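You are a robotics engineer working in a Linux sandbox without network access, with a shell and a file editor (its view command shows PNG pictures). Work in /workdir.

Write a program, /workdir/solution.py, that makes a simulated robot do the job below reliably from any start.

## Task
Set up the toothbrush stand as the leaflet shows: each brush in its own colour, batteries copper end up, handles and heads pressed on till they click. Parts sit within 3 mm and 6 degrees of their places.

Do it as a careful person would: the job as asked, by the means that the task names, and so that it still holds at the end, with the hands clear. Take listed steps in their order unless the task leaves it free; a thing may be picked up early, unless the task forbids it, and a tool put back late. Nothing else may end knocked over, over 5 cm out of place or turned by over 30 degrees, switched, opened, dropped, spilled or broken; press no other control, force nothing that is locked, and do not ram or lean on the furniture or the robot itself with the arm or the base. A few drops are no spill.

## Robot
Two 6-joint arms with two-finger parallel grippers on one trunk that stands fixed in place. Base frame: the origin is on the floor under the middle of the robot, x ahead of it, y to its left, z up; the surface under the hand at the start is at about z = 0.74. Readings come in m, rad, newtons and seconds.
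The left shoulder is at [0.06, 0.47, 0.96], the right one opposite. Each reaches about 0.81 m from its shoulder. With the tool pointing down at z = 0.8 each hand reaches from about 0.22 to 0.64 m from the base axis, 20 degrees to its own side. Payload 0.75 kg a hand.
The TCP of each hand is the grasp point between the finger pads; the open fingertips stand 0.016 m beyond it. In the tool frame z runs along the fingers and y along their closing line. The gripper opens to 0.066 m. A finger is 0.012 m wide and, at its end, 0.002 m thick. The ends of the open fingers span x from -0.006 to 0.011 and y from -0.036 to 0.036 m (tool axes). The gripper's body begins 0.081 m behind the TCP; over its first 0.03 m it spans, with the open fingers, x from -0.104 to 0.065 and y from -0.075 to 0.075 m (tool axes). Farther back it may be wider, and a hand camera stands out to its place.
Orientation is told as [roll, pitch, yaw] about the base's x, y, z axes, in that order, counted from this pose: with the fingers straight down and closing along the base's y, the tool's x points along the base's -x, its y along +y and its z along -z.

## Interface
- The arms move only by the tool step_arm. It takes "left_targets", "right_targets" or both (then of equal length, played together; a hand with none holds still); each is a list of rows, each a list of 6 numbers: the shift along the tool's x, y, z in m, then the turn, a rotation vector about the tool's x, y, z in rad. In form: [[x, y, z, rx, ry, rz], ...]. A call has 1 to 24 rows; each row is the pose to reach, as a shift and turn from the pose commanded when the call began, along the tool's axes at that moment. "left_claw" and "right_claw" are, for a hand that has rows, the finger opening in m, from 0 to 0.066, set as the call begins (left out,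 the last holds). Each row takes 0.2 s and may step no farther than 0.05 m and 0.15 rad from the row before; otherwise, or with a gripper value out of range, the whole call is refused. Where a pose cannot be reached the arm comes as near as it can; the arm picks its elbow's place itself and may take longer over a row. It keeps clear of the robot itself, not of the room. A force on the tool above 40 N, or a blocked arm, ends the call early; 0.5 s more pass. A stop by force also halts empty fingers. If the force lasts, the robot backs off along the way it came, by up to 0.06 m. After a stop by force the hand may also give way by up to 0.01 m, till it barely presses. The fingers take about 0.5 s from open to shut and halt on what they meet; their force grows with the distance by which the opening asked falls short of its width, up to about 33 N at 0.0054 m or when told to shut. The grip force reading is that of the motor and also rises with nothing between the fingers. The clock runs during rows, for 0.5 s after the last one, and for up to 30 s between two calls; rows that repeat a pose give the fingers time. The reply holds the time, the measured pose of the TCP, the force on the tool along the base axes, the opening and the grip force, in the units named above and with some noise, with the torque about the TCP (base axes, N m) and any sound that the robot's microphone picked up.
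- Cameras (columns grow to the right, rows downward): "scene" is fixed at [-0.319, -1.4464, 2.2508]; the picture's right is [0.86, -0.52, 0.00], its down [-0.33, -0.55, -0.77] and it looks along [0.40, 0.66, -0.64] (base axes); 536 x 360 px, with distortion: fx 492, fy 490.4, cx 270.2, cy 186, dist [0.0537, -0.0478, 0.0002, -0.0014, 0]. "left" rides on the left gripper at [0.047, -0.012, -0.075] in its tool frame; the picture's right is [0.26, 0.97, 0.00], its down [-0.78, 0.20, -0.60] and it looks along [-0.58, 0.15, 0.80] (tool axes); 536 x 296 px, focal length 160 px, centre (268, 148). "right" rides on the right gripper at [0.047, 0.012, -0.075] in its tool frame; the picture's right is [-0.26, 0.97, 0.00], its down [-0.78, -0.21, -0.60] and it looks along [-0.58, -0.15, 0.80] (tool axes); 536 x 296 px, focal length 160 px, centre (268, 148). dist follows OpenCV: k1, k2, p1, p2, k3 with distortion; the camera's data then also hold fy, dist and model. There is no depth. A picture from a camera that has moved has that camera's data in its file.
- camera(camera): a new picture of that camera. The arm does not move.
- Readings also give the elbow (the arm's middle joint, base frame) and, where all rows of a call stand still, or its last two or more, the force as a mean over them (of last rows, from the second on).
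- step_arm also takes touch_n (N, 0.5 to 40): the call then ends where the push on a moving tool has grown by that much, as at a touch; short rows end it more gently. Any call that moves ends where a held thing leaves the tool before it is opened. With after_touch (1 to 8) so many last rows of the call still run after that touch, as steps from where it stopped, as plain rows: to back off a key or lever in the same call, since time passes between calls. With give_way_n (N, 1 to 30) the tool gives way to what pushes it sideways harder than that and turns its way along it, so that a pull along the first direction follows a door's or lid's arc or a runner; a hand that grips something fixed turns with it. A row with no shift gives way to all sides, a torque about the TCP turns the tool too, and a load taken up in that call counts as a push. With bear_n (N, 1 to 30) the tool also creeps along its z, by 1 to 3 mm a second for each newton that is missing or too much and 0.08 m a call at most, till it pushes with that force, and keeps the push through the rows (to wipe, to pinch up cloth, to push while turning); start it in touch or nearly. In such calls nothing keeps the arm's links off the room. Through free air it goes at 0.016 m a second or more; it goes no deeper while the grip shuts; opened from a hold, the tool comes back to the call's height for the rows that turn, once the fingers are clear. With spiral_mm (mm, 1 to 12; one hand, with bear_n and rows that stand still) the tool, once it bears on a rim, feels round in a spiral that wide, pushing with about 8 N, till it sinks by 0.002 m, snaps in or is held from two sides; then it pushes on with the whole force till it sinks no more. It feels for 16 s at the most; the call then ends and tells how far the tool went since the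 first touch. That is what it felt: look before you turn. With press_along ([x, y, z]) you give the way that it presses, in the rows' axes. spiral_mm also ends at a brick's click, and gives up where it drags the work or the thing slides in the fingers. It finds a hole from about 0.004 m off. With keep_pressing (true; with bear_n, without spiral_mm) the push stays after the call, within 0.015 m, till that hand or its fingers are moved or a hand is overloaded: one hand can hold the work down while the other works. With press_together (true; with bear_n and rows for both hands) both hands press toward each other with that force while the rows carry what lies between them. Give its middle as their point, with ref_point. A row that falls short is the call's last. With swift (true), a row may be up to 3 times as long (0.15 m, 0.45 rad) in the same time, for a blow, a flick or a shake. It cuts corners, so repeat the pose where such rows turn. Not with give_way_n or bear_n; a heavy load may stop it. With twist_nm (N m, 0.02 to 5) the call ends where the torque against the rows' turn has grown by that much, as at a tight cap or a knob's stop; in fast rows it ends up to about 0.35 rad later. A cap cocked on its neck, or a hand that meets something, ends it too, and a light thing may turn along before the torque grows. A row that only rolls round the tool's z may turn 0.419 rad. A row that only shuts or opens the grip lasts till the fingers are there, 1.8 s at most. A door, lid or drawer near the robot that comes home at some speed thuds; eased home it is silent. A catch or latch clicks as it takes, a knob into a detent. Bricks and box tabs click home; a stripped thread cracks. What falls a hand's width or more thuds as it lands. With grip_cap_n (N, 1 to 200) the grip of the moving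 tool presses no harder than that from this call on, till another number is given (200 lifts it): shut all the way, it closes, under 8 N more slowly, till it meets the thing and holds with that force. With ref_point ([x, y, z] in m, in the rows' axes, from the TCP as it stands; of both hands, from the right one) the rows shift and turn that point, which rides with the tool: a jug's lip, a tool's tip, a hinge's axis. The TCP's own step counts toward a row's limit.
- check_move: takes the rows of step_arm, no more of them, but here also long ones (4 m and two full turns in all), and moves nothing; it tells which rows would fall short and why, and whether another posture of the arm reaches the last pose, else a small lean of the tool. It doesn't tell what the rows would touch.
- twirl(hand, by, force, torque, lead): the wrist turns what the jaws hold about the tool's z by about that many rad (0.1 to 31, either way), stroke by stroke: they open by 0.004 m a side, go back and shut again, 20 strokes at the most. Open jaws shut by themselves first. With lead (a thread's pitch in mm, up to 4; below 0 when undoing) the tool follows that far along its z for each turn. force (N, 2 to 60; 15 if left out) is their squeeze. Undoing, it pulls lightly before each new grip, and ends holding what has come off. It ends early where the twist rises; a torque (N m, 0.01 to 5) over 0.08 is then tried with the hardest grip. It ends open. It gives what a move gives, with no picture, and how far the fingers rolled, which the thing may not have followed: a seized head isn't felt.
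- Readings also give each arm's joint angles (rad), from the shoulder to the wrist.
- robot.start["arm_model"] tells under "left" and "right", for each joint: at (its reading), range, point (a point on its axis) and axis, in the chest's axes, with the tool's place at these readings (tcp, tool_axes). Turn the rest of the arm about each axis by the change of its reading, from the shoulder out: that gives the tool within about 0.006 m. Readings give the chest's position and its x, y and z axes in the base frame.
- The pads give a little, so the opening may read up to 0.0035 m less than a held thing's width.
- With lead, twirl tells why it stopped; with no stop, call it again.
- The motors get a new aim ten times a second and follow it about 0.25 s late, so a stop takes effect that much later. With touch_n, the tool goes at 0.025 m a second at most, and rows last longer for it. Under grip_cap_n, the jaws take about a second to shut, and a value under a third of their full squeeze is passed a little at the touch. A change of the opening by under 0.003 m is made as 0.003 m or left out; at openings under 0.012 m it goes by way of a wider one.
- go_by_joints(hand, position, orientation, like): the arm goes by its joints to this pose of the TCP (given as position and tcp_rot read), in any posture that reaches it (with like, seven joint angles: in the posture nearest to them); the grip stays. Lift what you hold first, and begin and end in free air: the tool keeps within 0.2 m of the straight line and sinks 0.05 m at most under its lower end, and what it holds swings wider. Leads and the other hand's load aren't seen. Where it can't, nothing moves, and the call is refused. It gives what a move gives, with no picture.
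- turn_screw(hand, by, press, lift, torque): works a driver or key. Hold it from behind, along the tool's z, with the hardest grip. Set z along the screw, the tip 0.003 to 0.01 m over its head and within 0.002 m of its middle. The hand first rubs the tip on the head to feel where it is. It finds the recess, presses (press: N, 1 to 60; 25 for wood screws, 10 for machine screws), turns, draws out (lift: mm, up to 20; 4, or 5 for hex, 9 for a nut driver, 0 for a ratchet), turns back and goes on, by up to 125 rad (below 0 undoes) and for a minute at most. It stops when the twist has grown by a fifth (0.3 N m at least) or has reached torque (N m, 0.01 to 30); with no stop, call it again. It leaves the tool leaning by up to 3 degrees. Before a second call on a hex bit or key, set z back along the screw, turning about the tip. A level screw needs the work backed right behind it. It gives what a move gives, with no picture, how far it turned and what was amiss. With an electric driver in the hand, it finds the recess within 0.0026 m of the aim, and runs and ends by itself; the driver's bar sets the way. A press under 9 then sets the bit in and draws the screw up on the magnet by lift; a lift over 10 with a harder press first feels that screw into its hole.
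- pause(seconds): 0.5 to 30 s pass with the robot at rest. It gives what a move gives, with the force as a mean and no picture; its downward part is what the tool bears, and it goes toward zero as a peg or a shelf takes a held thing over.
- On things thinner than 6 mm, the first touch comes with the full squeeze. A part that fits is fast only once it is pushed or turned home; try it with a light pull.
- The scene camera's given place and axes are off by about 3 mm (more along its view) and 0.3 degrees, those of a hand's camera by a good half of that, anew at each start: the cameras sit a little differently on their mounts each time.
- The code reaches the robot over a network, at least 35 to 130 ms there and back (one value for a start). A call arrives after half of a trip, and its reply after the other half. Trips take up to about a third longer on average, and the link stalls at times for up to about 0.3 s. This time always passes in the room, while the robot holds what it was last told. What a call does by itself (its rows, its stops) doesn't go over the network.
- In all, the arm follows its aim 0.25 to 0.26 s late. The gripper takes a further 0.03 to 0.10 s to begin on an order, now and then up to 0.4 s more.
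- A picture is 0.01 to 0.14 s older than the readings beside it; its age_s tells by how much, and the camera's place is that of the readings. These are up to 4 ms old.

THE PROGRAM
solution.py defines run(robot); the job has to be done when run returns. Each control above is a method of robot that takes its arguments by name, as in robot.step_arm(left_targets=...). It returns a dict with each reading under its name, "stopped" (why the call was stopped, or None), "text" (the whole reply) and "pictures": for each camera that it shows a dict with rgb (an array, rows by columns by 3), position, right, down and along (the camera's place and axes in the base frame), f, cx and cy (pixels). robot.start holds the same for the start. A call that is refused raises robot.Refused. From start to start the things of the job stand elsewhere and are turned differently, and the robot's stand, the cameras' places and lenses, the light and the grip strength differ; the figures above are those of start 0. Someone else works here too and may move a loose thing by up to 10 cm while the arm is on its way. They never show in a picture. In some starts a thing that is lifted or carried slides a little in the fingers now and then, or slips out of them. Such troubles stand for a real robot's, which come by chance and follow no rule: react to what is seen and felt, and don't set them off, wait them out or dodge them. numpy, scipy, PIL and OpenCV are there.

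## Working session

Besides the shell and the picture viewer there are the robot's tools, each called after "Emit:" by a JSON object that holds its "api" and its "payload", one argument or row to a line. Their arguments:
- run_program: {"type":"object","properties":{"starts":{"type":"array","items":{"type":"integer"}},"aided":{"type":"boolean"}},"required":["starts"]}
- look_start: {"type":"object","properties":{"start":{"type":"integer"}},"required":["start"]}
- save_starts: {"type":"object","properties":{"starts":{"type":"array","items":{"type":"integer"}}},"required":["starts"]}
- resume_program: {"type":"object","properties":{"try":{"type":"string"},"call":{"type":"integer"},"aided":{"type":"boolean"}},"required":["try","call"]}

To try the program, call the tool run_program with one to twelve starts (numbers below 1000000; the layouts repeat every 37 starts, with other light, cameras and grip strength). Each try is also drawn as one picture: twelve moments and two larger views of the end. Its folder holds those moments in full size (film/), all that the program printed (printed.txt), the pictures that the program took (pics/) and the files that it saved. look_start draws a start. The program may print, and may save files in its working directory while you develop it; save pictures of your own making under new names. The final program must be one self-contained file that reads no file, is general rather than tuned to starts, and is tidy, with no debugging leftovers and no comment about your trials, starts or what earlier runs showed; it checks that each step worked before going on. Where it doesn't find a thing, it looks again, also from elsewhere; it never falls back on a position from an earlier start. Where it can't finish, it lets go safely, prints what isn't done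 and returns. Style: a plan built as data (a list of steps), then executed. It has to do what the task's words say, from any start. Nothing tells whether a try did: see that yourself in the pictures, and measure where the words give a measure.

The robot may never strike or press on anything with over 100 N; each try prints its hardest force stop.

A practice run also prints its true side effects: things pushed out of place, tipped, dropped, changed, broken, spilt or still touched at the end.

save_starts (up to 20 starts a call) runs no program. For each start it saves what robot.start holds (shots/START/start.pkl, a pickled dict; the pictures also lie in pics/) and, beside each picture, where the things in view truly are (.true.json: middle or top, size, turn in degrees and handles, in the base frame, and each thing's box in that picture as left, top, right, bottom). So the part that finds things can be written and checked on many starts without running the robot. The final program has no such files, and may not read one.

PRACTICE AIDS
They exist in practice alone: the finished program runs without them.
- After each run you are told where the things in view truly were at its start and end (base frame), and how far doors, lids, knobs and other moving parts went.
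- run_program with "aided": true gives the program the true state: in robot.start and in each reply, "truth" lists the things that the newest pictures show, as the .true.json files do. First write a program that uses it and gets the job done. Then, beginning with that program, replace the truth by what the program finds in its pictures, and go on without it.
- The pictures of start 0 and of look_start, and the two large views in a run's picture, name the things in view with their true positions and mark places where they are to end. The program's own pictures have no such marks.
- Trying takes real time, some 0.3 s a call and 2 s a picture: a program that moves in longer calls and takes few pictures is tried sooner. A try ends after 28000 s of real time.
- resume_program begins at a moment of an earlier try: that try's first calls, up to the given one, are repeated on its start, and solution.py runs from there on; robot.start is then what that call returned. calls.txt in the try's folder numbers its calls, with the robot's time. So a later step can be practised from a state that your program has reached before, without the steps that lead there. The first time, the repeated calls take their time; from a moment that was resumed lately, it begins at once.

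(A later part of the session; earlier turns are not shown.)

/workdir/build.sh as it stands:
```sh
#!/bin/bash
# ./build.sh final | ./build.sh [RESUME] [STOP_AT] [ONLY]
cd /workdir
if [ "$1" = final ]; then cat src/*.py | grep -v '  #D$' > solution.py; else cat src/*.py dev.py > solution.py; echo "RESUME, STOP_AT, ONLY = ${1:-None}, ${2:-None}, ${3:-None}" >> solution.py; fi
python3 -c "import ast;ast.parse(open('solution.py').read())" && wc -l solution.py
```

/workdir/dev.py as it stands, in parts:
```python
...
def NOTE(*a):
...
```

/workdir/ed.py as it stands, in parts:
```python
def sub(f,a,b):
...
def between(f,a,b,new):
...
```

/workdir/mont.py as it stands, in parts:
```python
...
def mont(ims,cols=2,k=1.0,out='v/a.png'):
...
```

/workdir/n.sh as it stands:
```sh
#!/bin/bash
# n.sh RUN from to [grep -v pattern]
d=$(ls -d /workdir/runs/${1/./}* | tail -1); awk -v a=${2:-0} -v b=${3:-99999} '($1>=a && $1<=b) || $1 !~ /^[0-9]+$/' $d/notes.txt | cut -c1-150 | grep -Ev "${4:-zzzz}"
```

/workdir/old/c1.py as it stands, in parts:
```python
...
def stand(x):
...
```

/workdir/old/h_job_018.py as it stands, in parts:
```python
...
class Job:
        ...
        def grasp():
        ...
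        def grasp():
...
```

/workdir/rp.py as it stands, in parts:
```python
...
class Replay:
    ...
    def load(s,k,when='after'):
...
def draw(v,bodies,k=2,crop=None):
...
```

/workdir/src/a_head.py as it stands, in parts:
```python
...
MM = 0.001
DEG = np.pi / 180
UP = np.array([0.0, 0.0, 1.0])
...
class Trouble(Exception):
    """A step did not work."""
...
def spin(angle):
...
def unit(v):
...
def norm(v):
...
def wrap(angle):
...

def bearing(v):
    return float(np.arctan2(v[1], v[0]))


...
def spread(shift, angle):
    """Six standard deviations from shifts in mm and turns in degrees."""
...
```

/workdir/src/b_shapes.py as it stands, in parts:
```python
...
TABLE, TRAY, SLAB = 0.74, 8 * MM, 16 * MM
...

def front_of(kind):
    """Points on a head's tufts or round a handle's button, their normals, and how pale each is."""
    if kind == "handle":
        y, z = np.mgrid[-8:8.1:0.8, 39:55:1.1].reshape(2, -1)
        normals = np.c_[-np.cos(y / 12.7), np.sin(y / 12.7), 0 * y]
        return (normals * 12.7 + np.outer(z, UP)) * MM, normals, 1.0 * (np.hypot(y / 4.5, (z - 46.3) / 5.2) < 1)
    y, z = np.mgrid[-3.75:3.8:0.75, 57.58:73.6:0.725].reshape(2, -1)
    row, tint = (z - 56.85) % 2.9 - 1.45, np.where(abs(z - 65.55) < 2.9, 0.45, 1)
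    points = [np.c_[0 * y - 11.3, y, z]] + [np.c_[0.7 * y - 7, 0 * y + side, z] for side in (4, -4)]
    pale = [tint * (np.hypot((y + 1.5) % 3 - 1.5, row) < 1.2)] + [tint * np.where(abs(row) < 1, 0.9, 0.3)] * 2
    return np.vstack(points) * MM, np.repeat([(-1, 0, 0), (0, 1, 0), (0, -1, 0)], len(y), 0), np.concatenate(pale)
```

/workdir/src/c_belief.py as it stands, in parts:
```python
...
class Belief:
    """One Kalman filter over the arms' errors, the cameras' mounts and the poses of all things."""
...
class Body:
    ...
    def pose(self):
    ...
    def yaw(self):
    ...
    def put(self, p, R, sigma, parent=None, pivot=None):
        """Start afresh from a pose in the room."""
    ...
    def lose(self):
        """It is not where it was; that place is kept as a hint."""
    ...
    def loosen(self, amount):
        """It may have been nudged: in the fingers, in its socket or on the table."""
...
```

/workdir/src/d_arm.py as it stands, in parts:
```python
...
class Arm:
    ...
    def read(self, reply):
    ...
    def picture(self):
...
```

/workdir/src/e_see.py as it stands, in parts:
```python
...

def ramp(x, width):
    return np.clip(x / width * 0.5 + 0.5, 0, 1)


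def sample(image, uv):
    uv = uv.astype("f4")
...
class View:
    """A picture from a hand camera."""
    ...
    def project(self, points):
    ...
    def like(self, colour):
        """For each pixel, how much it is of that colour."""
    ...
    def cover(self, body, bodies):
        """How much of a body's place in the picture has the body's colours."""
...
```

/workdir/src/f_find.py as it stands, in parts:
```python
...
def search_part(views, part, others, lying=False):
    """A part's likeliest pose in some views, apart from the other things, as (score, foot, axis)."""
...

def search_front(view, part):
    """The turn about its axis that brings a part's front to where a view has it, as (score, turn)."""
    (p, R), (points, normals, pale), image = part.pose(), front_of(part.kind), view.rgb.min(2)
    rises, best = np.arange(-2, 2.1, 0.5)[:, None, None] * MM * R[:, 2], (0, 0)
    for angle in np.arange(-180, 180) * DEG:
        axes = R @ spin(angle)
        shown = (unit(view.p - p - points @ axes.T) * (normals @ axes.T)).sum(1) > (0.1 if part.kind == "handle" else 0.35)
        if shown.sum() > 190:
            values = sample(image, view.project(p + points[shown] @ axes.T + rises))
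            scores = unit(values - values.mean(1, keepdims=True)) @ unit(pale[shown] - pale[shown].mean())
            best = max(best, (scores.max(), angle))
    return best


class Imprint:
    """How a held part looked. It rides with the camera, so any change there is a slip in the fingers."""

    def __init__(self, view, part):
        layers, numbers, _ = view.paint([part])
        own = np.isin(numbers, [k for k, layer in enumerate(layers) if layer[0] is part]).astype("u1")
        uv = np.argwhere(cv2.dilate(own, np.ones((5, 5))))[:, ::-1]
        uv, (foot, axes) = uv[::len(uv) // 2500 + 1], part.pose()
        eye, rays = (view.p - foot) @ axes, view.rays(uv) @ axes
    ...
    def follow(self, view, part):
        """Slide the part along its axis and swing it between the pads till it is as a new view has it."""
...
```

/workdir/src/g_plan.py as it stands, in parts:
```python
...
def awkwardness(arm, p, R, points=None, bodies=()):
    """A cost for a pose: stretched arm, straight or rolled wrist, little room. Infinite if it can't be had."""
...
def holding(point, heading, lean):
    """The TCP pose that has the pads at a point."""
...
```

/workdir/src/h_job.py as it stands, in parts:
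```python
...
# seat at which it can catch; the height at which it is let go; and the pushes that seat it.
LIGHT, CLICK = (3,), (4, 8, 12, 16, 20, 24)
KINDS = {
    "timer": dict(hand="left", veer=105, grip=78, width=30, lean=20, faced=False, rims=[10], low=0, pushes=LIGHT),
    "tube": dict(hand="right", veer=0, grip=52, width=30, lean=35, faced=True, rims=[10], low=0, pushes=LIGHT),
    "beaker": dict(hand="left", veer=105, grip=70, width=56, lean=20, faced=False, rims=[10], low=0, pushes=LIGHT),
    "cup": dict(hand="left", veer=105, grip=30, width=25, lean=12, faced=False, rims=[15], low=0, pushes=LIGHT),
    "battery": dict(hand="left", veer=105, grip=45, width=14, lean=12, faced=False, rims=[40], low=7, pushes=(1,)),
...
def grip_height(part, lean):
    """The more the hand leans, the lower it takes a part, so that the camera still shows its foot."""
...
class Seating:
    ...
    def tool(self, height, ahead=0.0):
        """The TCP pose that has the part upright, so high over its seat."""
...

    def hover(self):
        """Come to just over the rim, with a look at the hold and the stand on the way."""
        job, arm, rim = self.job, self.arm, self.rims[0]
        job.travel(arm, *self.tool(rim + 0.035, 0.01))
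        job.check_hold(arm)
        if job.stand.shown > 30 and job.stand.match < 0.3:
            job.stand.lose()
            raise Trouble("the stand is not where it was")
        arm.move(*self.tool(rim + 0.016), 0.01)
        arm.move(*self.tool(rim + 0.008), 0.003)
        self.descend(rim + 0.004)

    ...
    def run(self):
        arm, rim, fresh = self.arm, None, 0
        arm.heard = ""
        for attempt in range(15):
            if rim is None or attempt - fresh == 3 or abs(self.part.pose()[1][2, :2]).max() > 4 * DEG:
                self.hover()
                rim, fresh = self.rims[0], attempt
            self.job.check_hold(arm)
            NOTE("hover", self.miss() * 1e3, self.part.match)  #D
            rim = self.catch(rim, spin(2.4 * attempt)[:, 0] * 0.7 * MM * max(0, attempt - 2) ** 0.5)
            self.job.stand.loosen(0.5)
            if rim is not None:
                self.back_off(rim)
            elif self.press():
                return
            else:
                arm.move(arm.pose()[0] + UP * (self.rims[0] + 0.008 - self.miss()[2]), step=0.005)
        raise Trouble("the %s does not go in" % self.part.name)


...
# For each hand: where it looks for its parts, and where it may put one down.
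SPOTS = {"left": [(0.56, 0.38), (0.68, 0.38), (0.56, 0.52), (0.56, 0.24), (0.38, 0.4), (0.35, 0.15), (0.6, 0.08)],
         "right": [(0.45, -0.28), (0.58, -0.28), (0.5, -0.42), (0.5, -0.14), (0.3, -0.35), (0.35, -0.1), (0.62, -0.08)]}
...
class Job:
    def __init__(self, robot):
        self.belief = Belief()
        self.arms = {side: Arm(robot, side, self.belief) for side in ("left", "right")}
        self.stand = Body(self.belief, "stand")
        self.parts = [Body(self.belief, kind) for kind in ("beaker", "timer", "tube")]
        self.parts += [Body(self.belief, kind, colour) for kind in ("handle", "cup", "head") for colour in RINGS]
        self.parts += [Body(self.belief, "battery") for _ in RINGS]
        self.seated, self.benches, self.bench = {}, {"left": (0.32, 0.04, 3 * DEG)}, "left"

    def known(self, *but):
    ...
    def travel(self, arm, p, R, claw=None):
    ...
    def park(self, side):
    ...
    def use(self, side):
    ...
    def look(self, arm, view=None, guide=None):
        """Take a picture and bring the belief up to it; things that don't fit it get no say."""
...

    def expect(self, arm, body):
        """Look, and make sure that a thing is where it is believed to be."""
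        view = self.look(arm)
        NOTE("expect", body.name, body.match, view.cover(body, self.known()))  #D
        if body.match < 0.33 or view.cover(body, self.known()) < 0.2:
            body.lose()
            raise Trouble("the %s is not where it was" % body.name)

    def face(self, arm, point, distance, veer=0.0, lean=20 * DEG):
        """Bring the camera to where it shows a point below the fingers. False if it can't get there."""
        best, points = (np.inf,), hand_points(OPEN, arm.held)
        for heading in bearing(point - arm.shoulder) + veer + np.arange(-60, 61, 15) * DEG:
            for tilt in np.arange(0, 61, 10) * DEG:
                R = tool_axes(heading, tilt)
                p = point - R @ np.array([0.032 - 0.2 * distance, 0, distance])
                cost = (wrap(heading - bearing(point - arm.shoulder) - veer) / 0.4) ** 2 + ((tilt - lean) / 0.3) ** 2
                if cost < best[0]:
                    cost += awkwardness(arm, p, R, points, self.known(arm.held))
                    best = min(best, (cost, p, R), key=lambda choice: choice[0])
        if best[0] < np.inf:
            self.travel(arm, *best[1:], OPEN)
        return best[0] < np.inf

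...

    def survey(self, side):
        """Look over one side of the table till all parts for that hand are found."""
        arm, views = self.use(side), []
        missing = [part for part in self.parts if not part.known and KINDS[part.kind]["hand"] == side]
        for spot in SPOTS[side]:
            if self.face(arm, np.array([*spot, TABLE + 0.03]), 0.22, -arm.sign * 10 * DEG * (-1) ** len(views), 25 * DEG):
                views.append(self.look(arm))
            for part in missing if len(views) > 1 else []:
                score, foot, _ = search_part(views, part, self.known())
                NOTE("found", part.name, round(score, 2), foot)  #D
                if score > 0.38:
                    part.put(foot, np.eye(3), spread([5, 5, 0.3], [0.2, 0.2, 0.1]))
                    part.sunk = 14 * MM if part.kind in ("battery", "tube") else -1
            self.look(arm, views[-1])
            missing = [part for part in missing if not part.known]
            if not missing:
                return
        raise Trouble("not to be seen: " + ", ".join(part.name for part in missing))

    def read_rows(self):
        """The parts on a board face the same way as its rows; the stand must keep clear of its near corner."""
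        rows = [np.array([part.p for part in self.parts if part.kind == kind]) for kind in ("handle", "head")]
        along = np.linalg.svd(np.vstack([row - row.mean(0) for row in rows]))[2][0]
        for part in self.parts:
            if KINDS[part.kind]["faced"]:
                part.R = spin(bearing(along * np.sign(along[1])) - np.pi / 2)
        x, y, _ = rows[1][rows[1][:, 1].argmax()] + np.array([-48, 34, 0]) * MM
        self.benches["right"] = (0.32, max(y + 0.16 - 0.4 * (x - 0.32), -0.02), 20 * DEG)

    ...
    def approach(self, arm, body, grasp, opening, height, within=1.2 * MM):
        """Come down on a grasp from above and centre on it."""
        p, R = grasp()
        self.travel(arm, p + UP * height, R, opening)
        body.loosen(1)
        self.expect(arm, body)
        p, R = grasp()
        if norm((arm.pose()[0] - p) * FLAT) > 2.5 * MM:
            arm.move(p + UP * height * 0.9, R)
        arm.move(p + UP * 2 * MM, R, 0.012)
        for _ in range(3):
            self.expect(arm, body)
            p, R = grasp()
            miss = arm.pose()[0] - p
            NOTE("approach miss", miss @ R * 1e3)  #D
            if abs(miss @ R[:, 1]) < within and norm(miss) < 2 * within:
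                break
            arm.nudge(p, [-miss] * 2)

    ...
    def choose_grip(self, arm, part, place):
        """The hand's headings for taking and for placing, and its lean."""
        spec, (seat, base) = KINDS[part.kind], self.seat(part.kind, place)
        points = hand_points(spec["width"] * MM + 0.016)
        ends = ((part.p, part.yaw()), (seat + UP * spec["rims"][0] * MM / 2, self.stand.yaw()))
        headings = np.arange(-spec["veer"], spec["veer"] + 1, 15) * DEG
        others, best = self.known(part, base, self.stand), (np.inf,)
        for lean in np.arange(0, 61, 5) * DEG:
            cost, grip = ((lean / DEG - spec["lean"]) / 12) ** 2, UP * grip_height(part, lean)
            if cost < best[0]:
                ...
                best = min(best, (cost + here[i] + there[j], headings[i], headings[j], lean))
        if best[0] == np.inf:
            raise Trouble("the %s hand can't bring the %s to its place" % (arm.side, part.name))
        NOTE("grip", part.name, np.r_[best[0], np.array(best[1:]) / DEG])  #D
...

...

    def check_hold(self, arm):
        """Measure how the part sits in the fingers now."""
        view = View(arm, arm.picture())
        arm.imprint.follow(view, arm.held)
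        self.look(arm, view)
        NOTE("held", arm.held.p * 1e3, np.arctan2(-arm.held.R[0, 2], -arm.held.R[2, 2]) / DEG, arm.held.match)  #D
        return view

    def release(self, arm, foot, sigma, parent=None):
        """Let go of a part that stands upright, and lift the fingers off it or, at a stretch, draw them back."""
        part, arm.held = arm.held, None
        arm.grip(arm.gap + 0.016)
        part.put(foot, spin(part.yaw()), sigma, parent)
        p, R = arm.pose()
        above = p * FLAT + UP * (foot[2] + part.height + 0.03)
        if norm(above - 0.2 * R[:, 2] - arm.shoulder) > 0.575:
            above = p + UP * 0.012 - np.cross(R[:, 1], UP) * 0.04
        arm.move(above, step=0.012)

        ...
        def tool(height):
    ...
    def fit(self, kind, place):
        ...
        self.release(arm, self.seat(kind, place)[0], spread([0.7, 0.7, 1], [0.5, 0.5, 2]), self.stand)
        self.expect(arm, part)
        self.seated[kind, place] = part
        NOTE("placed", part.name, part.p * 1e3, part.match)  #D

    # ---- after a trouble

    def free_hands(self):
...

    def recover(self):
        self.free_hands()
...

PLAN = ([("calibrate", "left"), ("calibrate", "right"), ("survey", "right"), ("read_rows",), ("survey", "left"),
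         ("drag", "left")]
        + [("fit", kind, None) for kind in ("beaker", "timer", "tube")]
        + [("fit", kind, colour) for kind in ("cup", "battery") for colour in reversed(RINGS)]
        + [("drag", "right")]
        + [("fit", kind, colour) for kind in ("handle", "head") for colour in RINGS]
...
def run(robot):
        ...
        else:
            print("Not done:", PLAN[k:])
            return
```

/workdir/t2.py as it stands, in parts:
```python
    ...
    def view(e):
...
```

View /workdir/v/a.png

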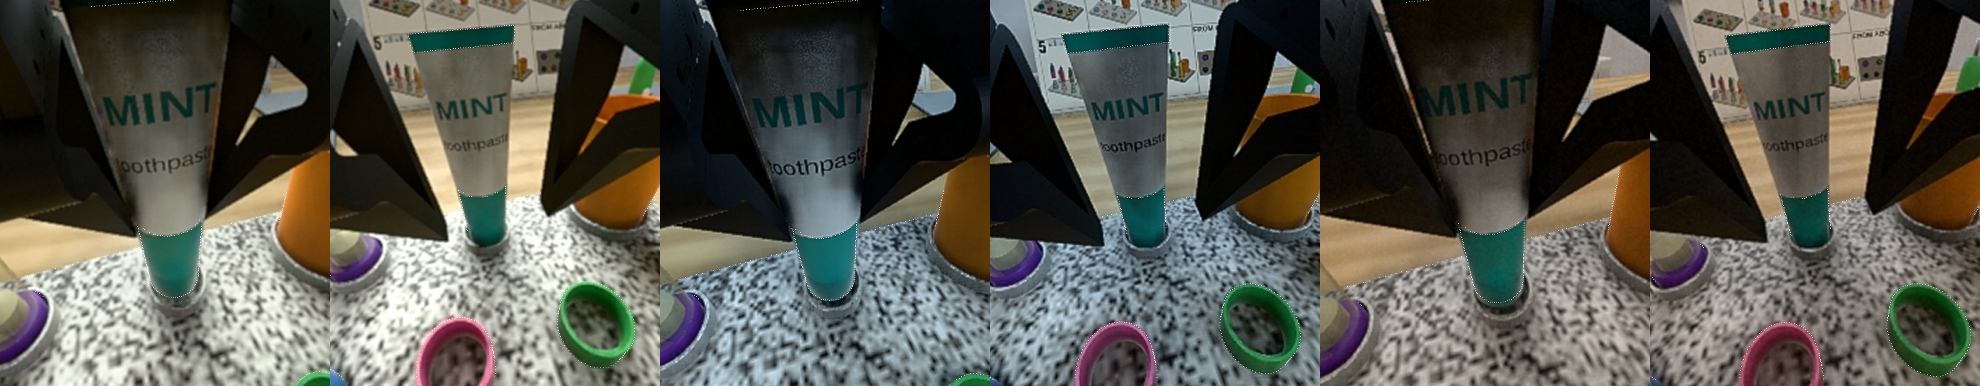

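```bash
cd /workdir; grep -E "found (batt|yellow head)|== survey" runs/020_start1/notes.txt runs/020_start12/notes.txt runs/020_start3/notes.txt | cut -d/ -f2- | sed 's/\/notes.txt//' | cut -c1-110; python3 - <<'E'
from rp import *
ims=[]
R=Replay('020_start4'); k=[i for i,sn in enumerate(R.L['snaps']) if sn['call']<=343][-1]; v=R.load(k); ims.append(draw(v,R.job.known(),2.5,(134,130,402,278)))
for s,step in ((1,'== drag left'),(12,'== drag left'),(3,'== read_rows')):
    R=Replay('020_start%d'%s); c=[int(n.split()[0]) for n in R.L['notes'] if step in n][0]
    k=[i for i,sn in enumerate(R.L['snaps']) if sn['call']<=c][-1]
    for kk in ((k-2,k) if s!=12 else (k,)):
        v=R.load(kk); ims.append(draw(v,R.job.known(),1.25))
mont(ims,3)
E
```

```text
020_start1:18 == survey right
020_start1:22 found yellow head 0.49 [0.422, -0.181, 0.748]
020_start1:22 == survey left
020_start1:27 found battery 0.3 [0.72, 0.64, 0.748]
020_start1:27 found battery 0.3 [0.72, 0.64, 0.748]
020_start1:27 found battery 0.3 [0.72, 0.64, 0.748]
020_start1:27 found battery 0.3 [0.72, 0.64, 0.748]
020_start1:29 found battery 0.64 [0.512, 0.462, 0.748]
020_start1:29 found battery 0.41 [0.573, 0.288, 0.748]
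020_start1:29 found battery 0.24 [0.726, 0.7, 0.748]
020_start1:29 found battery 0.24 [0.726, 0.7, 0.748]
020_start1:31 found battery 0.74 [0.555, 0.345, 0.748]
020_start1:31 found battery 0.68 [0.537, 0.405, 0.748]
020_start12:18 == survey right
020_start12:22 found yellow head 0.56 [0.431, -0.187, 0.748]
020_start12:22 == survey left
020_start12:27 found battery 0.3 [0.711, 0.631, 0.748]
020_start12:27 found battery 0.3 [0.711, 0.631, 0.748]
020_start12:27 found battery 0.3 [0.711, 0.631, 0.748]
020_start12:27 found battery 0.3 [0.711, 0.631, 0.748]
020_start12:29 found battery 0.68 [0.5, 0.508, 0.748]
020_start12:29 found battery 0.67 [0.5, 0.384, 0.748]
020_start12:29 found battery 0.66 [0.503, 0.321, 0.748]
020_start12:29 found battery 0.67 [0.503, 0.444, 0.748]
020_start3:19 == survey right
020_start3:23 found yellow head 0.43 [0.419, -0.205, 0.748]
020_start3:23 == survey left
020_start3:28 found battery 0.57 [0.567, 0.502, 0.748]
020_start3:28 found battery 0.24 [0.711, 0.634, 0.748]
020_start3:28 found battery 0.24 [0.711, 0.634, 0.748]
020_start3:28 found battery 0.24 [0.711, 0.634, 0.748]
020_start3:30 found battery 0.49 [0.561, 0.444, 0.748]
020_start3:30 found battery 0.18 [0.705, 0.628, 0.748]
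020_start3:30 found battery 0.18 [0.705, 0.628, 0.748]
020_start3:32 found battery 0.61 [0.546, 0.381, 0.748]
020_start3:32 found battery 0.57 [0.533, 0.318, 0.748]
```

View /workdir/v/a.png

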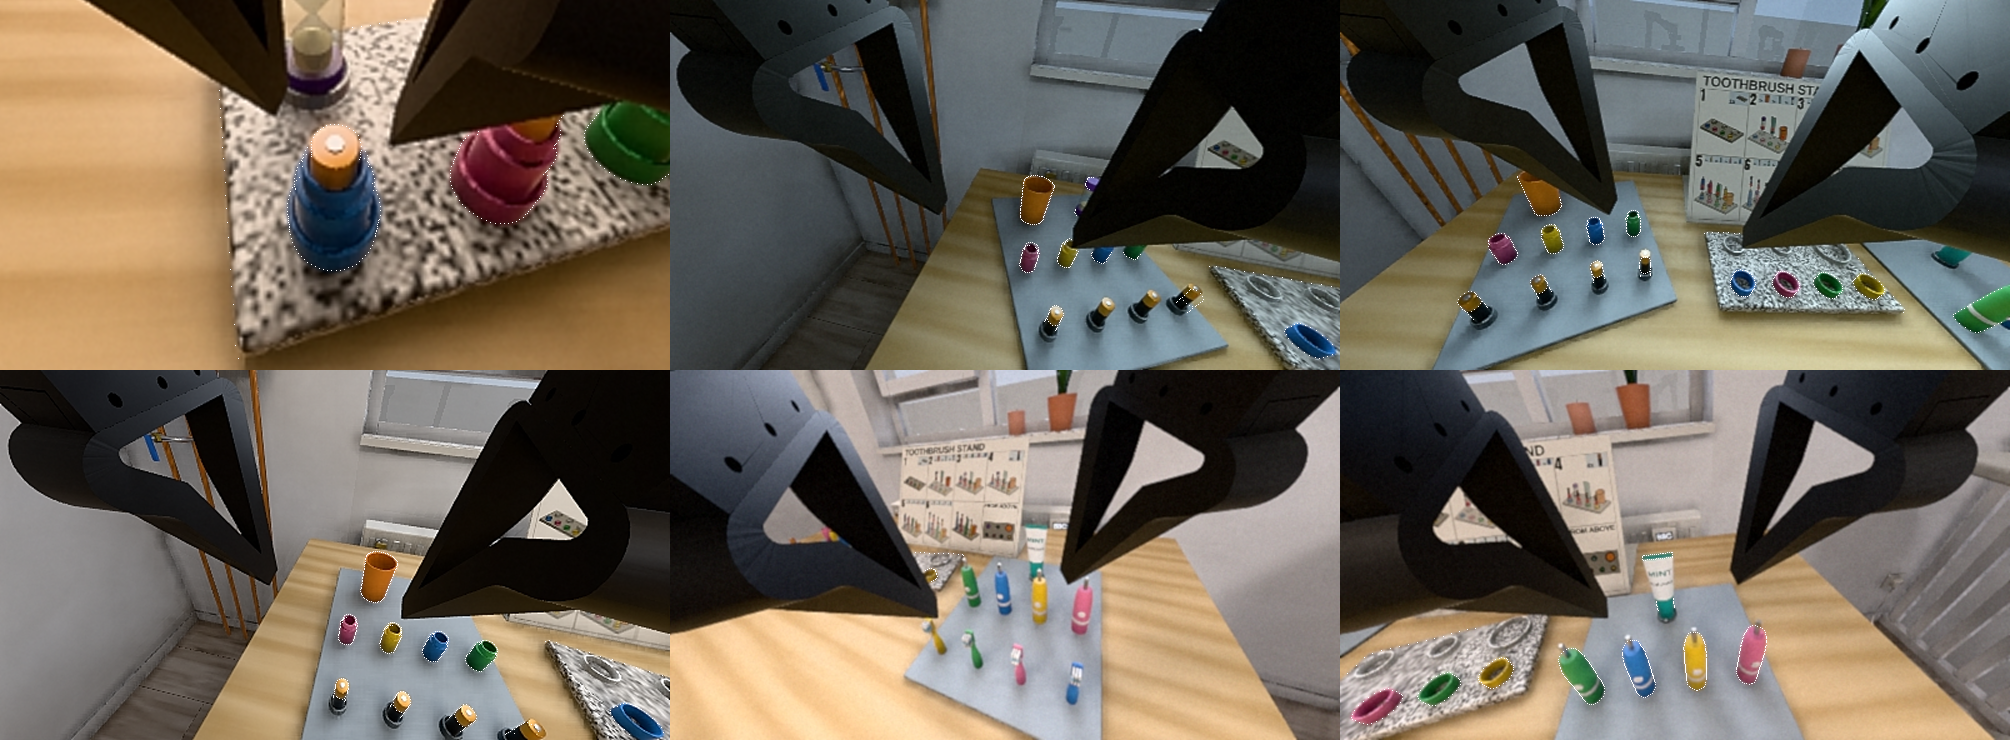

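```bash
cd /workdir; python3 - <<'E'
from ed import *
s=open('src/b_shapes.py').read()
i=s.index('def front_of')
s=s[:i]+'''def front_of(kind):
    """What tells which way a part faces: points, their normal, and how strongly the feature shows at each."""
    if kind == "head":  # the ends of the tufts
        y, z = np.mgrid[-3.5:3.6:0.5, 57.1:74.1:0.48].reshape(2, -1)
        tufts = np.hypot((y + 1.5) % 3 - 1.5, (z - 56.85) % 2.9 - 1.45) < 1.25
        return np.c_[0 * y - 11.3, y, z] * MM, np.array([-1, 0, 0]), tufts * np.where(abs(z - 65.55) < 2.9, 0.45, 1)
    if kind == "handle":  # the button
        y, z = np.mgrid[-8:8.1:0.8, 39:55:1.1].reshape(2, -1)
        normals = np.c_[-np.cos(y / 12.7), np.sin(y / 12.7), 0 * y]
        return (normals * 12.7 + np.outer(z, UP)) * MM, normals, 1.0 * (np.hypot(y / 4.5, (z - 46.3) / 5.2) < 1)
    x, y = np.mgrid[-6:6.1:0.5, -19:19.1:2].reshape(2, -1)  # the tube's crimp
    return np.c_[x, y, 0 * x + 122.5] * MM, UP, 1.0 * (abs(x) < 2)
'''
open('src/b_shapes.py','w').write(s)
between('f','def search_front','class Imprint','''def search_front(view, part):
    """The turn about its axis that brings a part's front to where a view has it, as (score, turn)."""
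    (p, R), (points, normals, pattern) = part.pose(), front_of(part.kind)
    image = view.like("teal") if part.kind == "tube" else np.log(view.rgb.min(2) + 0.03)
    rises, best = np.arange(-3, 3.1, 0.33)[:, None, None] * MM * R[:, 2], (0, 0)
    for angle in np.arange(-90, 91) * DEG:
        axes = R @ spin(angle)
        shown = (unit(view.p - p - points @ axes.T) * (normals @ axes.T)).sum(1) > 0.1
        if shown.mean() > 0.6:
            values = sample(image, view.project(p + points[shown] @ axes.T + rises))
            scores = unit(values - values.mean(1, keepdims=True)) @ unit(pattern[shown] - pattern[shown].mean())
            best = max(best, (scores.max(), angle))
    return best


''')
E
grep -n "class Imprint" src/f_find.py; cat ed.py; python3 u4.py 020 3 7 11 12; python3 - <<'E'
from rp import *
R=Replay('020_start4'); k=[i for i,sn in enumerate(R.L['snaps']) if sn['call']<=343][-1]; v=R.load(k)
b=[b for b in R.job.parts if b.kind=='battery' and b.parent and b.p[1]>.09][0]; p,A=b.pose()
for q in ((0,0,49),(5,0,49),(-5,0,49),(0,5,49),(0,-5,49),(-7,0,46),(-5,5,46),(-5,-5,46)):
    u=np.rint(v.project(p+A@np.array(q)*MM)).astype(int); print(q,v.hsv[u[1],u[0]].round(2))
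E
```

```text
107:class Imprint:
def sub(f,a,b):
    f='/workdir/src/'+[x for x in __import__('os').listdir('/workdir/src') if x.startswith(f)][0] if len(f)==1 else f
    s=open(f).read(); assert s.count(a)==1,(f,s.count(a),a); open(f,'w').write(s.replace(a,b))
def between(f,a,b,new):
    f='/workdir/src/'+[x for x in __import__('os').listdir('/workdir/src') if x.startswith(f)][0] if len(f)==1 else f
    s=open(f).read(); i=s.index(a); j=s.index(b,i) if b else len(s); open(f,'w').write(s[:i]+new+s[j:])

  3 blue handle(3) 81/-1 80/-1 76/+0 76/-1
  3 pink handle(34) 56/-3 55/-2 55/-2 54/-2
  3 green handle(33) 63/-3 61/+1 60/-2 62/-2
  3 yellow handle(32) 68/-3 67/+0 66/-3 66/-2
  3 blue head(-11) 70/+3 69/+3 54/+27 59/+28
  3 pink head(-12) 70/-2 69/-1 69/-2 69/-2
  3 green head(-10) 67/-1 66/-1 65/-2 65/-2
  3 yellow head(-14) 70/-2 69/-2 72/-3 71/-3
  7 blue handle(4) 83/+1 83/+1 81/+1 82/+1 82/+1 83/+1 82/+1 81/+1 82/+1
  7 pink handle(33) 52/-2 51/-2 53/+86 51/-3
  7 green handle(32) 69/+0 69/+0 66/+0 65/+0
  7 yellow handle(32) 69/+0 68/+0 76/-11 74/-11
  7 blue head(-12) 76/+1 75/+1 76/+1 40/+0 52/+0 46/+28 50/+29 47/+29
  7 pink head(-14) 69/+0 72/+0 74/-1 72/-1
  7 green head(-13) 76/+0 79/+0 74/+0 72/+0
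  7 yellow head(-16) 72/+0 74/-1 68/-3 64/-3
  11 blue handle(5) 82/+2 82/+2 81/+5 81/+4
  11 pink handle(33) 56/+2 55/+1 55/+1 56/+1
  11 green handle(34) 67/+2 66/+2 65/-1 66/+1
  11 yellow handle(32) 69/-1 69/-1 71/-1 71/-1
  11 blue head(-11) 73/+2 73/+2 76/+1 74/+1
  11 pink head(-15) 77/+0 77/+0 74/-1 71/-2
  11 green head(-13) 78/+1 77/+1 77/+0 75/+0
  11 yellow head(-12) 76/+0 75/+0 75/-1 73/-1
  12 blue handle(3) 82/+2 81/+2 81/+0 81/+0
  12 pink handle(-16) 83/+0 83/+0 78/+1 79/+1
  12 green handle(31) 72/+5 70/+5 70/+3 69/+3 68/+3
  12 yellow handle(29) 77/+6 76/+6 81/+5 82/+6
  12 blue head(-13) 74/+1 75/+1 76/+1 76/+1
  12 pink head(-12) 72/+2 76/+2 73/+2 74/+1
  12 green head(-13) 71/+1 72/+2 73/+1 72/+0
  12 yellow head(-16) 76/+1 77/+1 76/+0 76/+0(0, 0, 49) [2.1797e+02 1.0000e-01 9.8000e-01]
(5, 0, 49) [22.09  0.16  0.88]
(-5, 0, 49) [32.45  0.54  0.85]
(0, 5, 49) [20.93  0.18  0.88]
(0, -5, 49) [29.12  0.36  0.87]
(-7, 0, 46) [34.72  0.97  0.32]
(-5, 5, 46) [30.16  0.78  0.4 ]
(-5, -5, 46) [34.09  0.86  0.31]
```

```bash
cd /workdir; python3 - <<'E'
from ed import *
sub('b','''57.1:74.1:0.48].reshape(2, -1)
        tufts = np.hypot((y + 1.5) % 3 - 1.5, (z - 56.85) % 2.9 - 1.45) < 1.25''','''57.1:74.1:0.48].reshape(2, -1)
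        tufts = ramp(1.25 - np.hypot((y + 1.5) % 3 - 1.5, (z - 56.85) % 2.9 - 1.45), 0.25)''')
sub('e','''def ramp(x, width):
    return np.clip(x / width * 0.5 + 0.5, 0, 1)


''','')
sub('a','def bearing(v):','''def ramp(x, width):
    return np.clip(x / width * 0.5 + 0.5, 0, 1)


def bearing(v):''')
sub('f','''    image = view.like("teal") if part.kind == "tube" else np.log(view.rgb.min(2) + 0.03)
''','''    pale = view.rgb.min(2)
    image = {"tube": view.like("teal"), "handle": pale, "head": np.log(pale + 0.03)}[part.kind]
''')
sub('f','best = max(best, (scores.max(), angle))','best = max(best, (scores.max() - 0.1 * abs(angle), angle))')

# seating
sub('h','''    def hover(self):''','''    def askew(self):
        twisted = self.spec["faced"] and abs(wrap(self.part.yaw() - self.job.stand.yaw())) > 3 * DEG
        return twisted or norm(self.part.pose()[1][2, :2]) > 4 * DEG

    def hover(self):''')
sub('h','''            if rim is None or attempt - fresh == 3 or abs(self.part.pose()[1][2, :2]).max() > 4 * DEG:
                self.hover()
                rim, fresh = self.rims[0], attempt
            self.job.check_hold(arm)
''','''            if rim is None or attempt - fresh == 3 or self.askew():
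                self.hover()
                rim, fresh = self.rims[0], attempt
            self.job.check_hold(arm)
            if self.askew():
                continue
''')
between('h','    def expect(self','    def face(self','''    def sees(self, arm, body):
        """Look whether a thing is where it is believed to be."""
        view = self.look(arm)
        NOTE("expect", body.name, body.match, view.cover(body, self.known()))  #D
        return body.match > 0.33 and view.cover(body, self.known()) > 0.2

''')
sub('h','''        body.loosen(1)
        self.expect(arm, body)
''','''        body.loosen(1)
        if not self.sees(arm, body):
            body.lose()
            raise Trouble("the %s is not where it was" % body.name)
''')
sub('h','''            self.expect(arm, body)
            p, R = grasp()
            miss''','''            self.look(arm)
            p, R = grasp()
            miss''')
between('h','    def survey(self','    def read_rows','''    def survey(self, side):
        """Look over one side of the table till all parts for that hand are found."""
        arm, views = self.use(side), []
        parts = [part for part in self.parts if KINDS[part.kind]["hand"] == side]
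        for k, spot in enumerate(SPOTS[side]):
            if self.face(arm, np.array([*spot, TABLE + 0.03]), 0.22, arm.sign * 15 * DEG * (-1) ** k, 25 * DEG):
                views.append(self.look(arm))
            if len(views) < 2:
                continue
            for part in parts:
                if not part.known or (part.shown > 20 and part.match < 0.45):
                    score, foot, _ = search_part(views, part, self.known(part))
                    NOTE("found", part.name, round(score, 2), foot, part.known)  #D
                    if score > 0.38:
                        part.put(foot, np.eye(3), spread([5, 5, 0.3], [0.2, 0.2, 0.1]))
                        part.sunk = 14 * MM if part.kind in ("battery", "tube") else -1
            self.look(arm, views[-1])
            if len(views) > 2 and all(part.known for part in parts):
                return
        raise Trouble("not to be seen: " + ", ".join(part.name for part in parts if not part.known))

''')
between('h','SPOTS = {','SHELVES','''SPOTS = {"left": [(0.68, 0.38), (0.55, 0.38), (0.55, 0.36), (0.56, 0.52), (0.56, 0.24), (0.38, 0.4), (0.35, 0.15)],
         "right": [(0.58, -0.28), (0.46, -0.28), (0.46, -0.26), (0.5, -0.42), (0.5, -0.14), (0.3, -0.35), (0.35, -0.1)]}
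''')
between('h','        ends = ((part.p, part.yaw())','        if best[0] == np.inf:\n            raise Trouble("the %s hand','''        seat, yaw = seat + UP * spec["rims"][0] * MM, self.stand.yaw()
        stops = ((part.p, part.yaw()), (seat - UP * 8 * MM, yaw), (seat + UP * HOVER, yaw))
        headings = np.arange(-spec["veer"], spec["veer"] + 1, 15) * DEG
        others, best = self.known(part, base, self.stand), (np.inf,)
        for lean in np.arange(0, 61, 5) * DEG:
            cost, grip = ((lean / DEG - spec["lean"]) / 12) ** 2, UP * grip_height(part, lean)
            if cost < best[0]:
                here, low, high = (np.array([awkwardness(arm, *holding(foot + grip, yaw + heading, lean), points, others)
                                             for heading in headings]) for foot, yaw in stops)
                there = np.maximum(low, high)
                i, j = [np.argmin(here + there)] * 2 if spec["faced"] else (here.argmin(), there.argmin())
                best = min(best, (cost + here[i] + there[j], headings[i], headings[j], lean))
''')
sub('h','job.travel(arm, *self.tool(rim + 0.035, 0.01))','job.travel(arm, *self.tool(rim + HOVER, 0.01))')
sub('h','''LIGHT, CLICK = (3,), (4, 8, 12, 16, 20, 24)
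''','''LIGHT, CLICK = (3,), (4, 8, 12, 16, 20, 24)
HOVER = 0.03  # how high over its rim a part arrives
''')
between('h','    def check_hold(self','    def release(self','''    def check_hold(self, arm):
        """Measure how the part sits in the fingers now."""
        view, part = View(arm, arm.picture()), arm.held
        arm.imprint.follow(view, part)
        self.look(arm, view)
        if part.kind in ("handle", "head"):
            self.read_front(view, part)
        NOTE("held", part.p * 1e3, np.arctan2(-part.R[0, 2], -part.R[2, 2]) / DEG, part.match)  #D
        return view

    def read_front(self, view, part):
        """Bring the belief up to the way that a part faces in a view."""
        score, angle = search_front(view, part)
        NOTE("front", part.name, score, angle / DEG)  #D
        if score > 0.38:
            part.R = part.R @ spin(angle - np.clip(angle, -1.5 * DEG, 1.5 * DEG))

''')
sub('h','''        self.expect(arm, part)
        self.seated[kind, place] = part
''','''        if KINDS[kind]["pushes"] is not CLICK:
            self.inspect(arm, part)
        self.seated[kind, place] = part
''')
sub('h','''    # ---- after a trouble
''','''    def inspect(self, arm, part):
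        """See that a part stands in its seat, if need be from elsewhere, and that the tube stands square."""
        top = part.pose()[0] + UP * part.height
        if not (self.sees(arm, part) or self.face(arm, top, 0.08, 0, 45 * DEG) and self.sees(arm, part)):
            part.lose()
            raise Trouble("the %s is not in its place" % part.name)
        if part.kind == "tube" and self.face(arm, top, 0.05, 0, 10 * DEG):
            self.read_front(self.look(arm), part)
            if abs(wrap(part.yaw() - self.stand.yaw())) > 3 * DEG:
                part.put(*part.pose(), spread(1, 0.5))
                raise Trouble("the tube stands askew")

    # ---- after a trouble
''')
sub('h','''        else:
            print("Not done:", PLAN[k:])
            return''','''        else:
            print("Not done:", "; ".join(" ".join(filter(None, step)) for step in PLAN[k:]))
            job.let_go()
            return''')
sub('h','''    def recover(self):''','''    def let_go(self):
        """Leave the table with empty hands."""
        for step in self.free_hands, lambda: self.park("right"), lambda: self.park("left"):
            try:
                step()
            except (Trouble, self.refused) as trouble:
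                print("Trouble in letting go -", trouble)

    def recover(self):''')
sub('h','''        self.belief = Belief()
''','''        self.belief, self.refused = Belief(), robot.Refused
''')
E
python3 u4.py 020 7 | cut -c1-110; sed -n '/def fit/,/def inspect/p' src/h_job.py
```

```text
    def fit(self, kind, place):
        """Take a part, seat it, and see that it is there."""
        arm = self.use(KINDS[kind]["hand"])
        part = min((part for part in self.parts if part.kind == kind and part.colour in (None, place)
                    and part.parent is None), key=lambda part: (part.known, part.p[1]))
        if not part.known:
            self.locate(arm, part)
        taking, placing, lean = self.choose_grip(arm, part, place)
        self.take(arm, part, taking, lean)
        Seating(self, arm, place, placing).run()
        part.sunk = -1 if KINDS[kind]["pushes"] is CLICK else (KINDS[kind]["rims"][0] + 3) * MM
        self.release(arm, self.seat(kind, place)[0], spread([0.7, 0.7, 1], [0.5, 0.5, 2]), self.stand)
        if KINDS[kind]["pushes"] is not CLICK:
            self.inspect(arm, part)
        self.seated[kind, place] = part
        NOTE("placed", part.name, part.p * 1e3, part.match)  #D

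    def inspect(self, arm, part):Traceback (most recent call last):
  File "/workdir/u4.py", line 3, in <module>
    R=Replay('%s_start%d'%(b,s)); last=None; line=''
  File "/workdir/rp.py", line 9, in __init__
    s.dir=rundir(r); s.L=pickle.load(open(s.dir+'/log.pkl','rb')); s.job=Job(types.SimpleNamespace(start=s.L['start']))
                                                                         ~~~^^^^^^^^^^^^^^^^^^^^^^^^^^^^^^^^^^^^^^^^^^^
  File "<string>", line 131, in __init__
AttributeError: 'types.SimpleNamespace' object has no attribute 'Refused'
```

```bash
cd /workdir; python3 - <<'E'
from ed import *
sub('h','self.belief, self.refused = Belief(), robot.Refused','self.robot, self.belief = robot, Belief()')
sub('h','self.refused)','self.robot.Refused)')
sub('h','''        if KINDS[kind]["pushes"] is not CLICK:
            self.inspect(arm, part)
''','''        if KINDS[kind]["pushes"] is not CLICK:
            self.inspect(arm, part)
''')
E
python3 u4.py 020 7 | cut -c1-110; ./build.sh None "('fit','cup','yellow')"
```

```text
  7 blue handle(4) 89/+1 89/+1 88/+1 88/+0 88/+0 89/+0 88/+0 88/+0 88/+0
  7 pink handle(33) 70/-2 70/-2 69/-2 68/-2
  7 green handle(32) 82/+0 83/+0 81/+0 81/+0
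  7 yellow handle(32) 80/+0 78/+0 79/-11 76/-11
  7 blue head(-12) 82/+1 80/+1 82/+1 41/+0 54/+0 43/+28 45/+29 42/+29
  7 pink head(-14) 74/+0 78/+0 79/-1 78/-1
  7 green head(-13) 81/+0 84/+0 79/+0 76/+0
  7 yellow head(-16) 79/+0 82/-1 75/-3 73/-3
1535 solution.py
```

Emit:
{"api": "run_program", "payload": {
  "starts": [14,15,16],
  "aided": true
}}

```text
start 14: the program ran to its end; ended at 240 s after 140 calls; force stops 0; side effects: none; picture: runs/021_start14/film.png
truly, at the start (base frame, m): toothbrush stand middle [0.587, 0.053, 0.755], turned -104.0 degrees; sand timer middle [0.708, 0.31, 0.79], turned -87.0 degrees; mint toothpaste tube middle [0.64, -0.28, 0.81], turned -90.0 degrees; rinsing beaker middle [0.703, 0.424, 0.788], turned -87.0 degrees; battery cup middle [0.597, 0.333, 0.769], turned -87.0 degrees; toothbrush battery middle [0.501, 0.456, 0.773], turned -87.0 degrees; battery cup middle [0.591, 0.46, 0.769], turned -87.0 degrees; toothbrush battery middle [0.504, 0.393, 0.773], turned -87.0 degrees; battery cup middle [0.6, 0.269, 0.769], turned -87.0 degrees; toothbrush battery middle [0.507, 0.329, 0.773], turned -87.0 degrees; battery cup middle [0.594, 0.397, 0.769], turned -87.0 degrees; toothbrush battery middle [0.51, 0.265, 0.773], turned -87.0 degrees; brush handle middle [0.535, -0.248, 0.8], turned -90.0 degrees; brush head middle [0.428, -0.376, 0.785], turned -90.0 degrees; brush handle middle [0.535, -0.376, 0.8], turned -90.0 degrees; brush head middle [0.428, -0.312, 0.785], turned -90.0 degrees
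truly, at the end (base frame, m): toothbrush stand middle [0.327, 0.041, 0.755], turned -86.0 degrees; sand timer middle [0.352, 0.133, 0.798], turned -83.0 degrees; mint toothpaste tube middle [0.358, 0.048, 0.818], turned -86.0 degrees; rinsing beaker middle [0.364, -0.045, 0.796], turned -113.0 degrees; battery cup middle [0.597, 0.333, 0.769], turned -87.0 degrees; toothbrush battery middle [0.501, 0.456, 0.773], turned -87.0 degrees; battery cup middle [0.591, 0.46, 0.769], turned -87.0 degrees; toothbrush battery middle [0.504, 0.393, 0.773], turned -87.0 degrees; battery cup middle [0.6, 0.269, 0.769], turned -87.0 degrees; toothbrush battery middle [0.507, 0.329, 0.773], turned -87.0 degrees; battery cup middle [0.594, 0.397, 0.769], turned -87.0 degrees; toothbrush battery middle [0.51, 0.265, 0.773], turned -87.0 degrees; brush handle middle [0.535, -0.248, 0.8], turned -90.0 degrees; brush head middle [0.428, -0.376, 0.785], turned -90.0 degrees; brush handle middle [0.535, -0.376, 0.8], turned -90.0 degrees; brush head middle [0.428, -0.312, 0.785], turned -90.0 degrees

start 15: the program ran to its end; ended at 243 s after 140 calls; force stops 0; side effects: none; picture: runs/021_start15/film.png
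truly, at the start (base frame, m): toothbrush stand middle [0.549, 0.032, 0.755], turned -96.0 degrees; sand timer middle [0.775, 0.352, 0.79], turned -81.0 degrees; mint toothpaste tube middle [0.64, -0.28, 0.81], turned -90.0 degrees; rinsing beaker middle [0.756, 0.465, 0.788], turned -81.0 degrees; battery cup middle [0.662, 0.362, 0.769], turned -81.0 degrees; toothbrush battery middle [0.552, 0.474, 0.773], turned -81.0 degrees; battery cup middle [0.641, 0.488, 0.769], turned -81.0 degrees; toothbrush battery middle [0.563, 0.41, 0.773], turned -81.0 degrees; battery cup middle [0.672, 0.299, 0.769], turned -81.0 degrees; toothbrush battery middle [0.573, 0.347, 0.773], turned -81.0 degrees; battery cup middle [0.651, 0.425, 0.769], turned -81.0 degrees; toothbrush battery middle [0.583, 0.284, 0.773], turned -81.0 degrees; brush handle middle [0.535, -0.248, 0.8], turned -90.0 degrees; brush head middle [0.428, -0.376, 0.785], turned -90.0 degrees; brush handle middle [0.535, -0.376, 0.8], turned -90.0 degrees; brush head middle [0.428, -0.312, 0.785], turned -90.0 degrees
truly, at the end (base frame, m): toothbrush stand middle [0.32, 0.04, 0.755], turned -86.0 degrees; sand timer middle [0.346, 0.132, 0.798], turned -40.0 degrees; mint toothpaste tube middle [0.352, 0.047, 0.818], turned -87.0 degrees; rinsing beaker middle [0.356, -0.045, 0.796], turned -92.0 degrees; battery cup middle [0.662, 0.362, 0.769], turned -81.0 degrees; toothbrush battery middle [0.552, 0.474, 0.773], turned -81.0 degrees; battery cup middle [0.641, 0.488, 0.769], turned -81.0 degrees; toothbrush battery middle [0.563, 0.41, 0.773], turned -81.0 degrees; battery cup middle [0.672, 0.299, 0.769], turned -81.0 degrees; toothbrush battery middle [0.573, 0.347, 0.773], turned -81.0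 degrees; battery cup middle [0.651, 0.425, 0.769], turned -81.0 degrees; toothbrush battery middle [0.583, 0.284, 0.773], turned -81.0 degrees; brush handle middle [0.535, -0.248, 0.8], turned -90.0 degrees; brush head middle [0.428, -0.376, 0.785], turned -90.0 degrees; brush handle middle [0.535, -0.376, 0.8], turned -90.0 degrees; brush head middle [0.428, -0.312, 0.785], turned -90.0 degrees

start 16: the program ran to its end; ended at 251 s after 149 calls; force stops 0; side effects: none; picture: runs/021_start16/film.png
truly, at the start (base frame, m): toothbrush stand middle [0.585, 0.02, 0.755], turned -96.0 degrees; sand timer middle [0.729, 0.338, 0.79], turned -81.0 degrees; mint toothpaste tube middle [0.64, -0.28, 0.81], turned -90.0 degrees; rinsing beaker middle [0.712, 0.451, 0.788], turned -81.0 degrees; battery cup middle [0.616, 0.349, 0.769], turned -81.0 degrees; toothbrush battery middle [0.508, 0.462, 0.773], turned -81.0 degrees; battery cup middle [0.597, 0.475, 0.769], turned -81.0 degrees; toothbrush battery middle [0.518, 0.399, 0.773], turned -81.0 degrees; battery cup middle [0.626, 0.285, 0.769], turned -81.0 degrees; toothbrush battery middle [0.527, 0.335, 0.773], turned -81.0 degrees; battery cup middle [0.607, 0.412, 0.769], turned -81.0 degrees; toothbrush battery middle [0.537, 0.272, 0.773], turned -81.0 degrees; brush handle middle [0.535, -0.248, 0.8], turned -90.0 degrees; brush head middle [0.428, -0.376, 0.785], turned -90.0 degrees; brush handle middle [0.535, -0.376, 0.8], turned -90.0 degrees; brush head middle [0.428, -0.312, 0.785], turned -90.0 degrees
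truly, at the end (base frame, m): toothbrush stand middle [0.318, 0.034, 0.755], turned -89.0 degrees; sand timer middle [0.347, 0.125, 0.798], turned -49.0 degrees; mint toothpaste tube middle [0.349, 0.039, 0.818], turned -88.0 degrees; rinsing beaker middle [0.35, -0.053, 0.796], turned -109.0 degrees; battery cup middle [0.616, 0.349, 0.769], turned -81.0 degrees; toothbrush battery middle [0.508, 0.462, 0.773], turned -81.0 degrees; battery cup middle [0.597, 0.475, 0.769], turned -81.0 degrees; toothbrush battery middle [0.518, 0.399, 0.773], turned -81.0 degrees; battery cup middle [0.626, 0.285, 0.769], turned -81.0 degrees; toothbrush battery middle [0.527, 0.335, 0.773], turned -81.0 degrees; battery cup middle [0.607, 0.412, 0.769], turned -81.0 degrees; toothbrush battery middle [0.537, 0.272, 0.773], turned -81.0 degrees; brush handle middle [0.535, -0.249, 0.8], turned -90.0 degrees; brush head middle [0.427, -0.376, 0.785], turned -90.0 degrees; brush handle middle [0.534, -0.377, 0.8], turned -90.0 degrees; brush head middle [0.427, -0.312, 0.785], turned -90.0 degrees
Trouble in drag left - the stand is not where it was
```

```bash
cd /workdir; python3 j.py 021; grep -hE "front|True|TROUBLE" runs/021_start1*/notes.txt; ./n.sh 021_start16 30 62 "found|snap"; python3 rq.py 021 w 14:c140 15:c140 16:c149 14:c25 15:c32 16:c33
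```

```text
021_start14 ('fit', 'tube', None) 139 real 153.6 cpu 16.1 | 
   tries drag3 | slips 
    timer:0.6 tube:0.6/+0 beaker:1.2
021_start15 ('fit', 'tube', None) 139 real 147.7 cpu 15.4 | 
   tries drag2 | slips 
    timer:0.4 tube:0.5/-1 beaker:2.1
021_start16 ('fit', 'tube', None) 148 real 157.4 cpu 17.6 | 
   tries drag4 | slips 2.5,0@132
    55 TROUBLE the stand is not where it was
    timer:1.5 tube:1.1/+1 beaker:1.6
139 front tube 0.8 0.0
139 front tube 0.779 -1.0
55 TROUBLE the stand is not where it was
148 front tube 0.911 1.0
31 == drag left
31 drag left [-263.2, 11.7] 8.4
31 stroke 3.3 left [-38.0, 32.5, 31.0] 0.0 35.0 expect 14.2
33 expect stand 0.848 0.908
35 approach miss [-3.6, -1.0, -3.3]
37 approach miss [1.0, 0.0, 0.8]
39 dragged 0.031 [2.3, 4.1, -2.3]
42 stand score 0.88
42 drag left [-141.8, -10.7] -11.9
42 stroke 0.829 left [-38.0, -32.5, 31.0] -45.0 15.0 expect -8.3
44 expect stand 0.723 0.933
46 approach miss [-1.0, -0.8, -1.9]
48 dragged 0.031 [7.7, 3.6, 1.3]
51 stand score 0.58
53 stand score 0.88
53 drag left [-20.2, 0.1] 1.44
53 stroke 0.046 left [-38.0, 32.5, 31.0] -60.0 5.0 expect 4.9
55 expect stand 0.0 0.737
55 TROUBLE the stand is not where it was
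59 stand score 0.8
59 drag left [27.6, -15.6] 1.518
59 stroke 0.119 left [-38.0, 32.5, 31.0] -90.0 5.0 expect 0.437
61 expect stand 0.877 0.946
```

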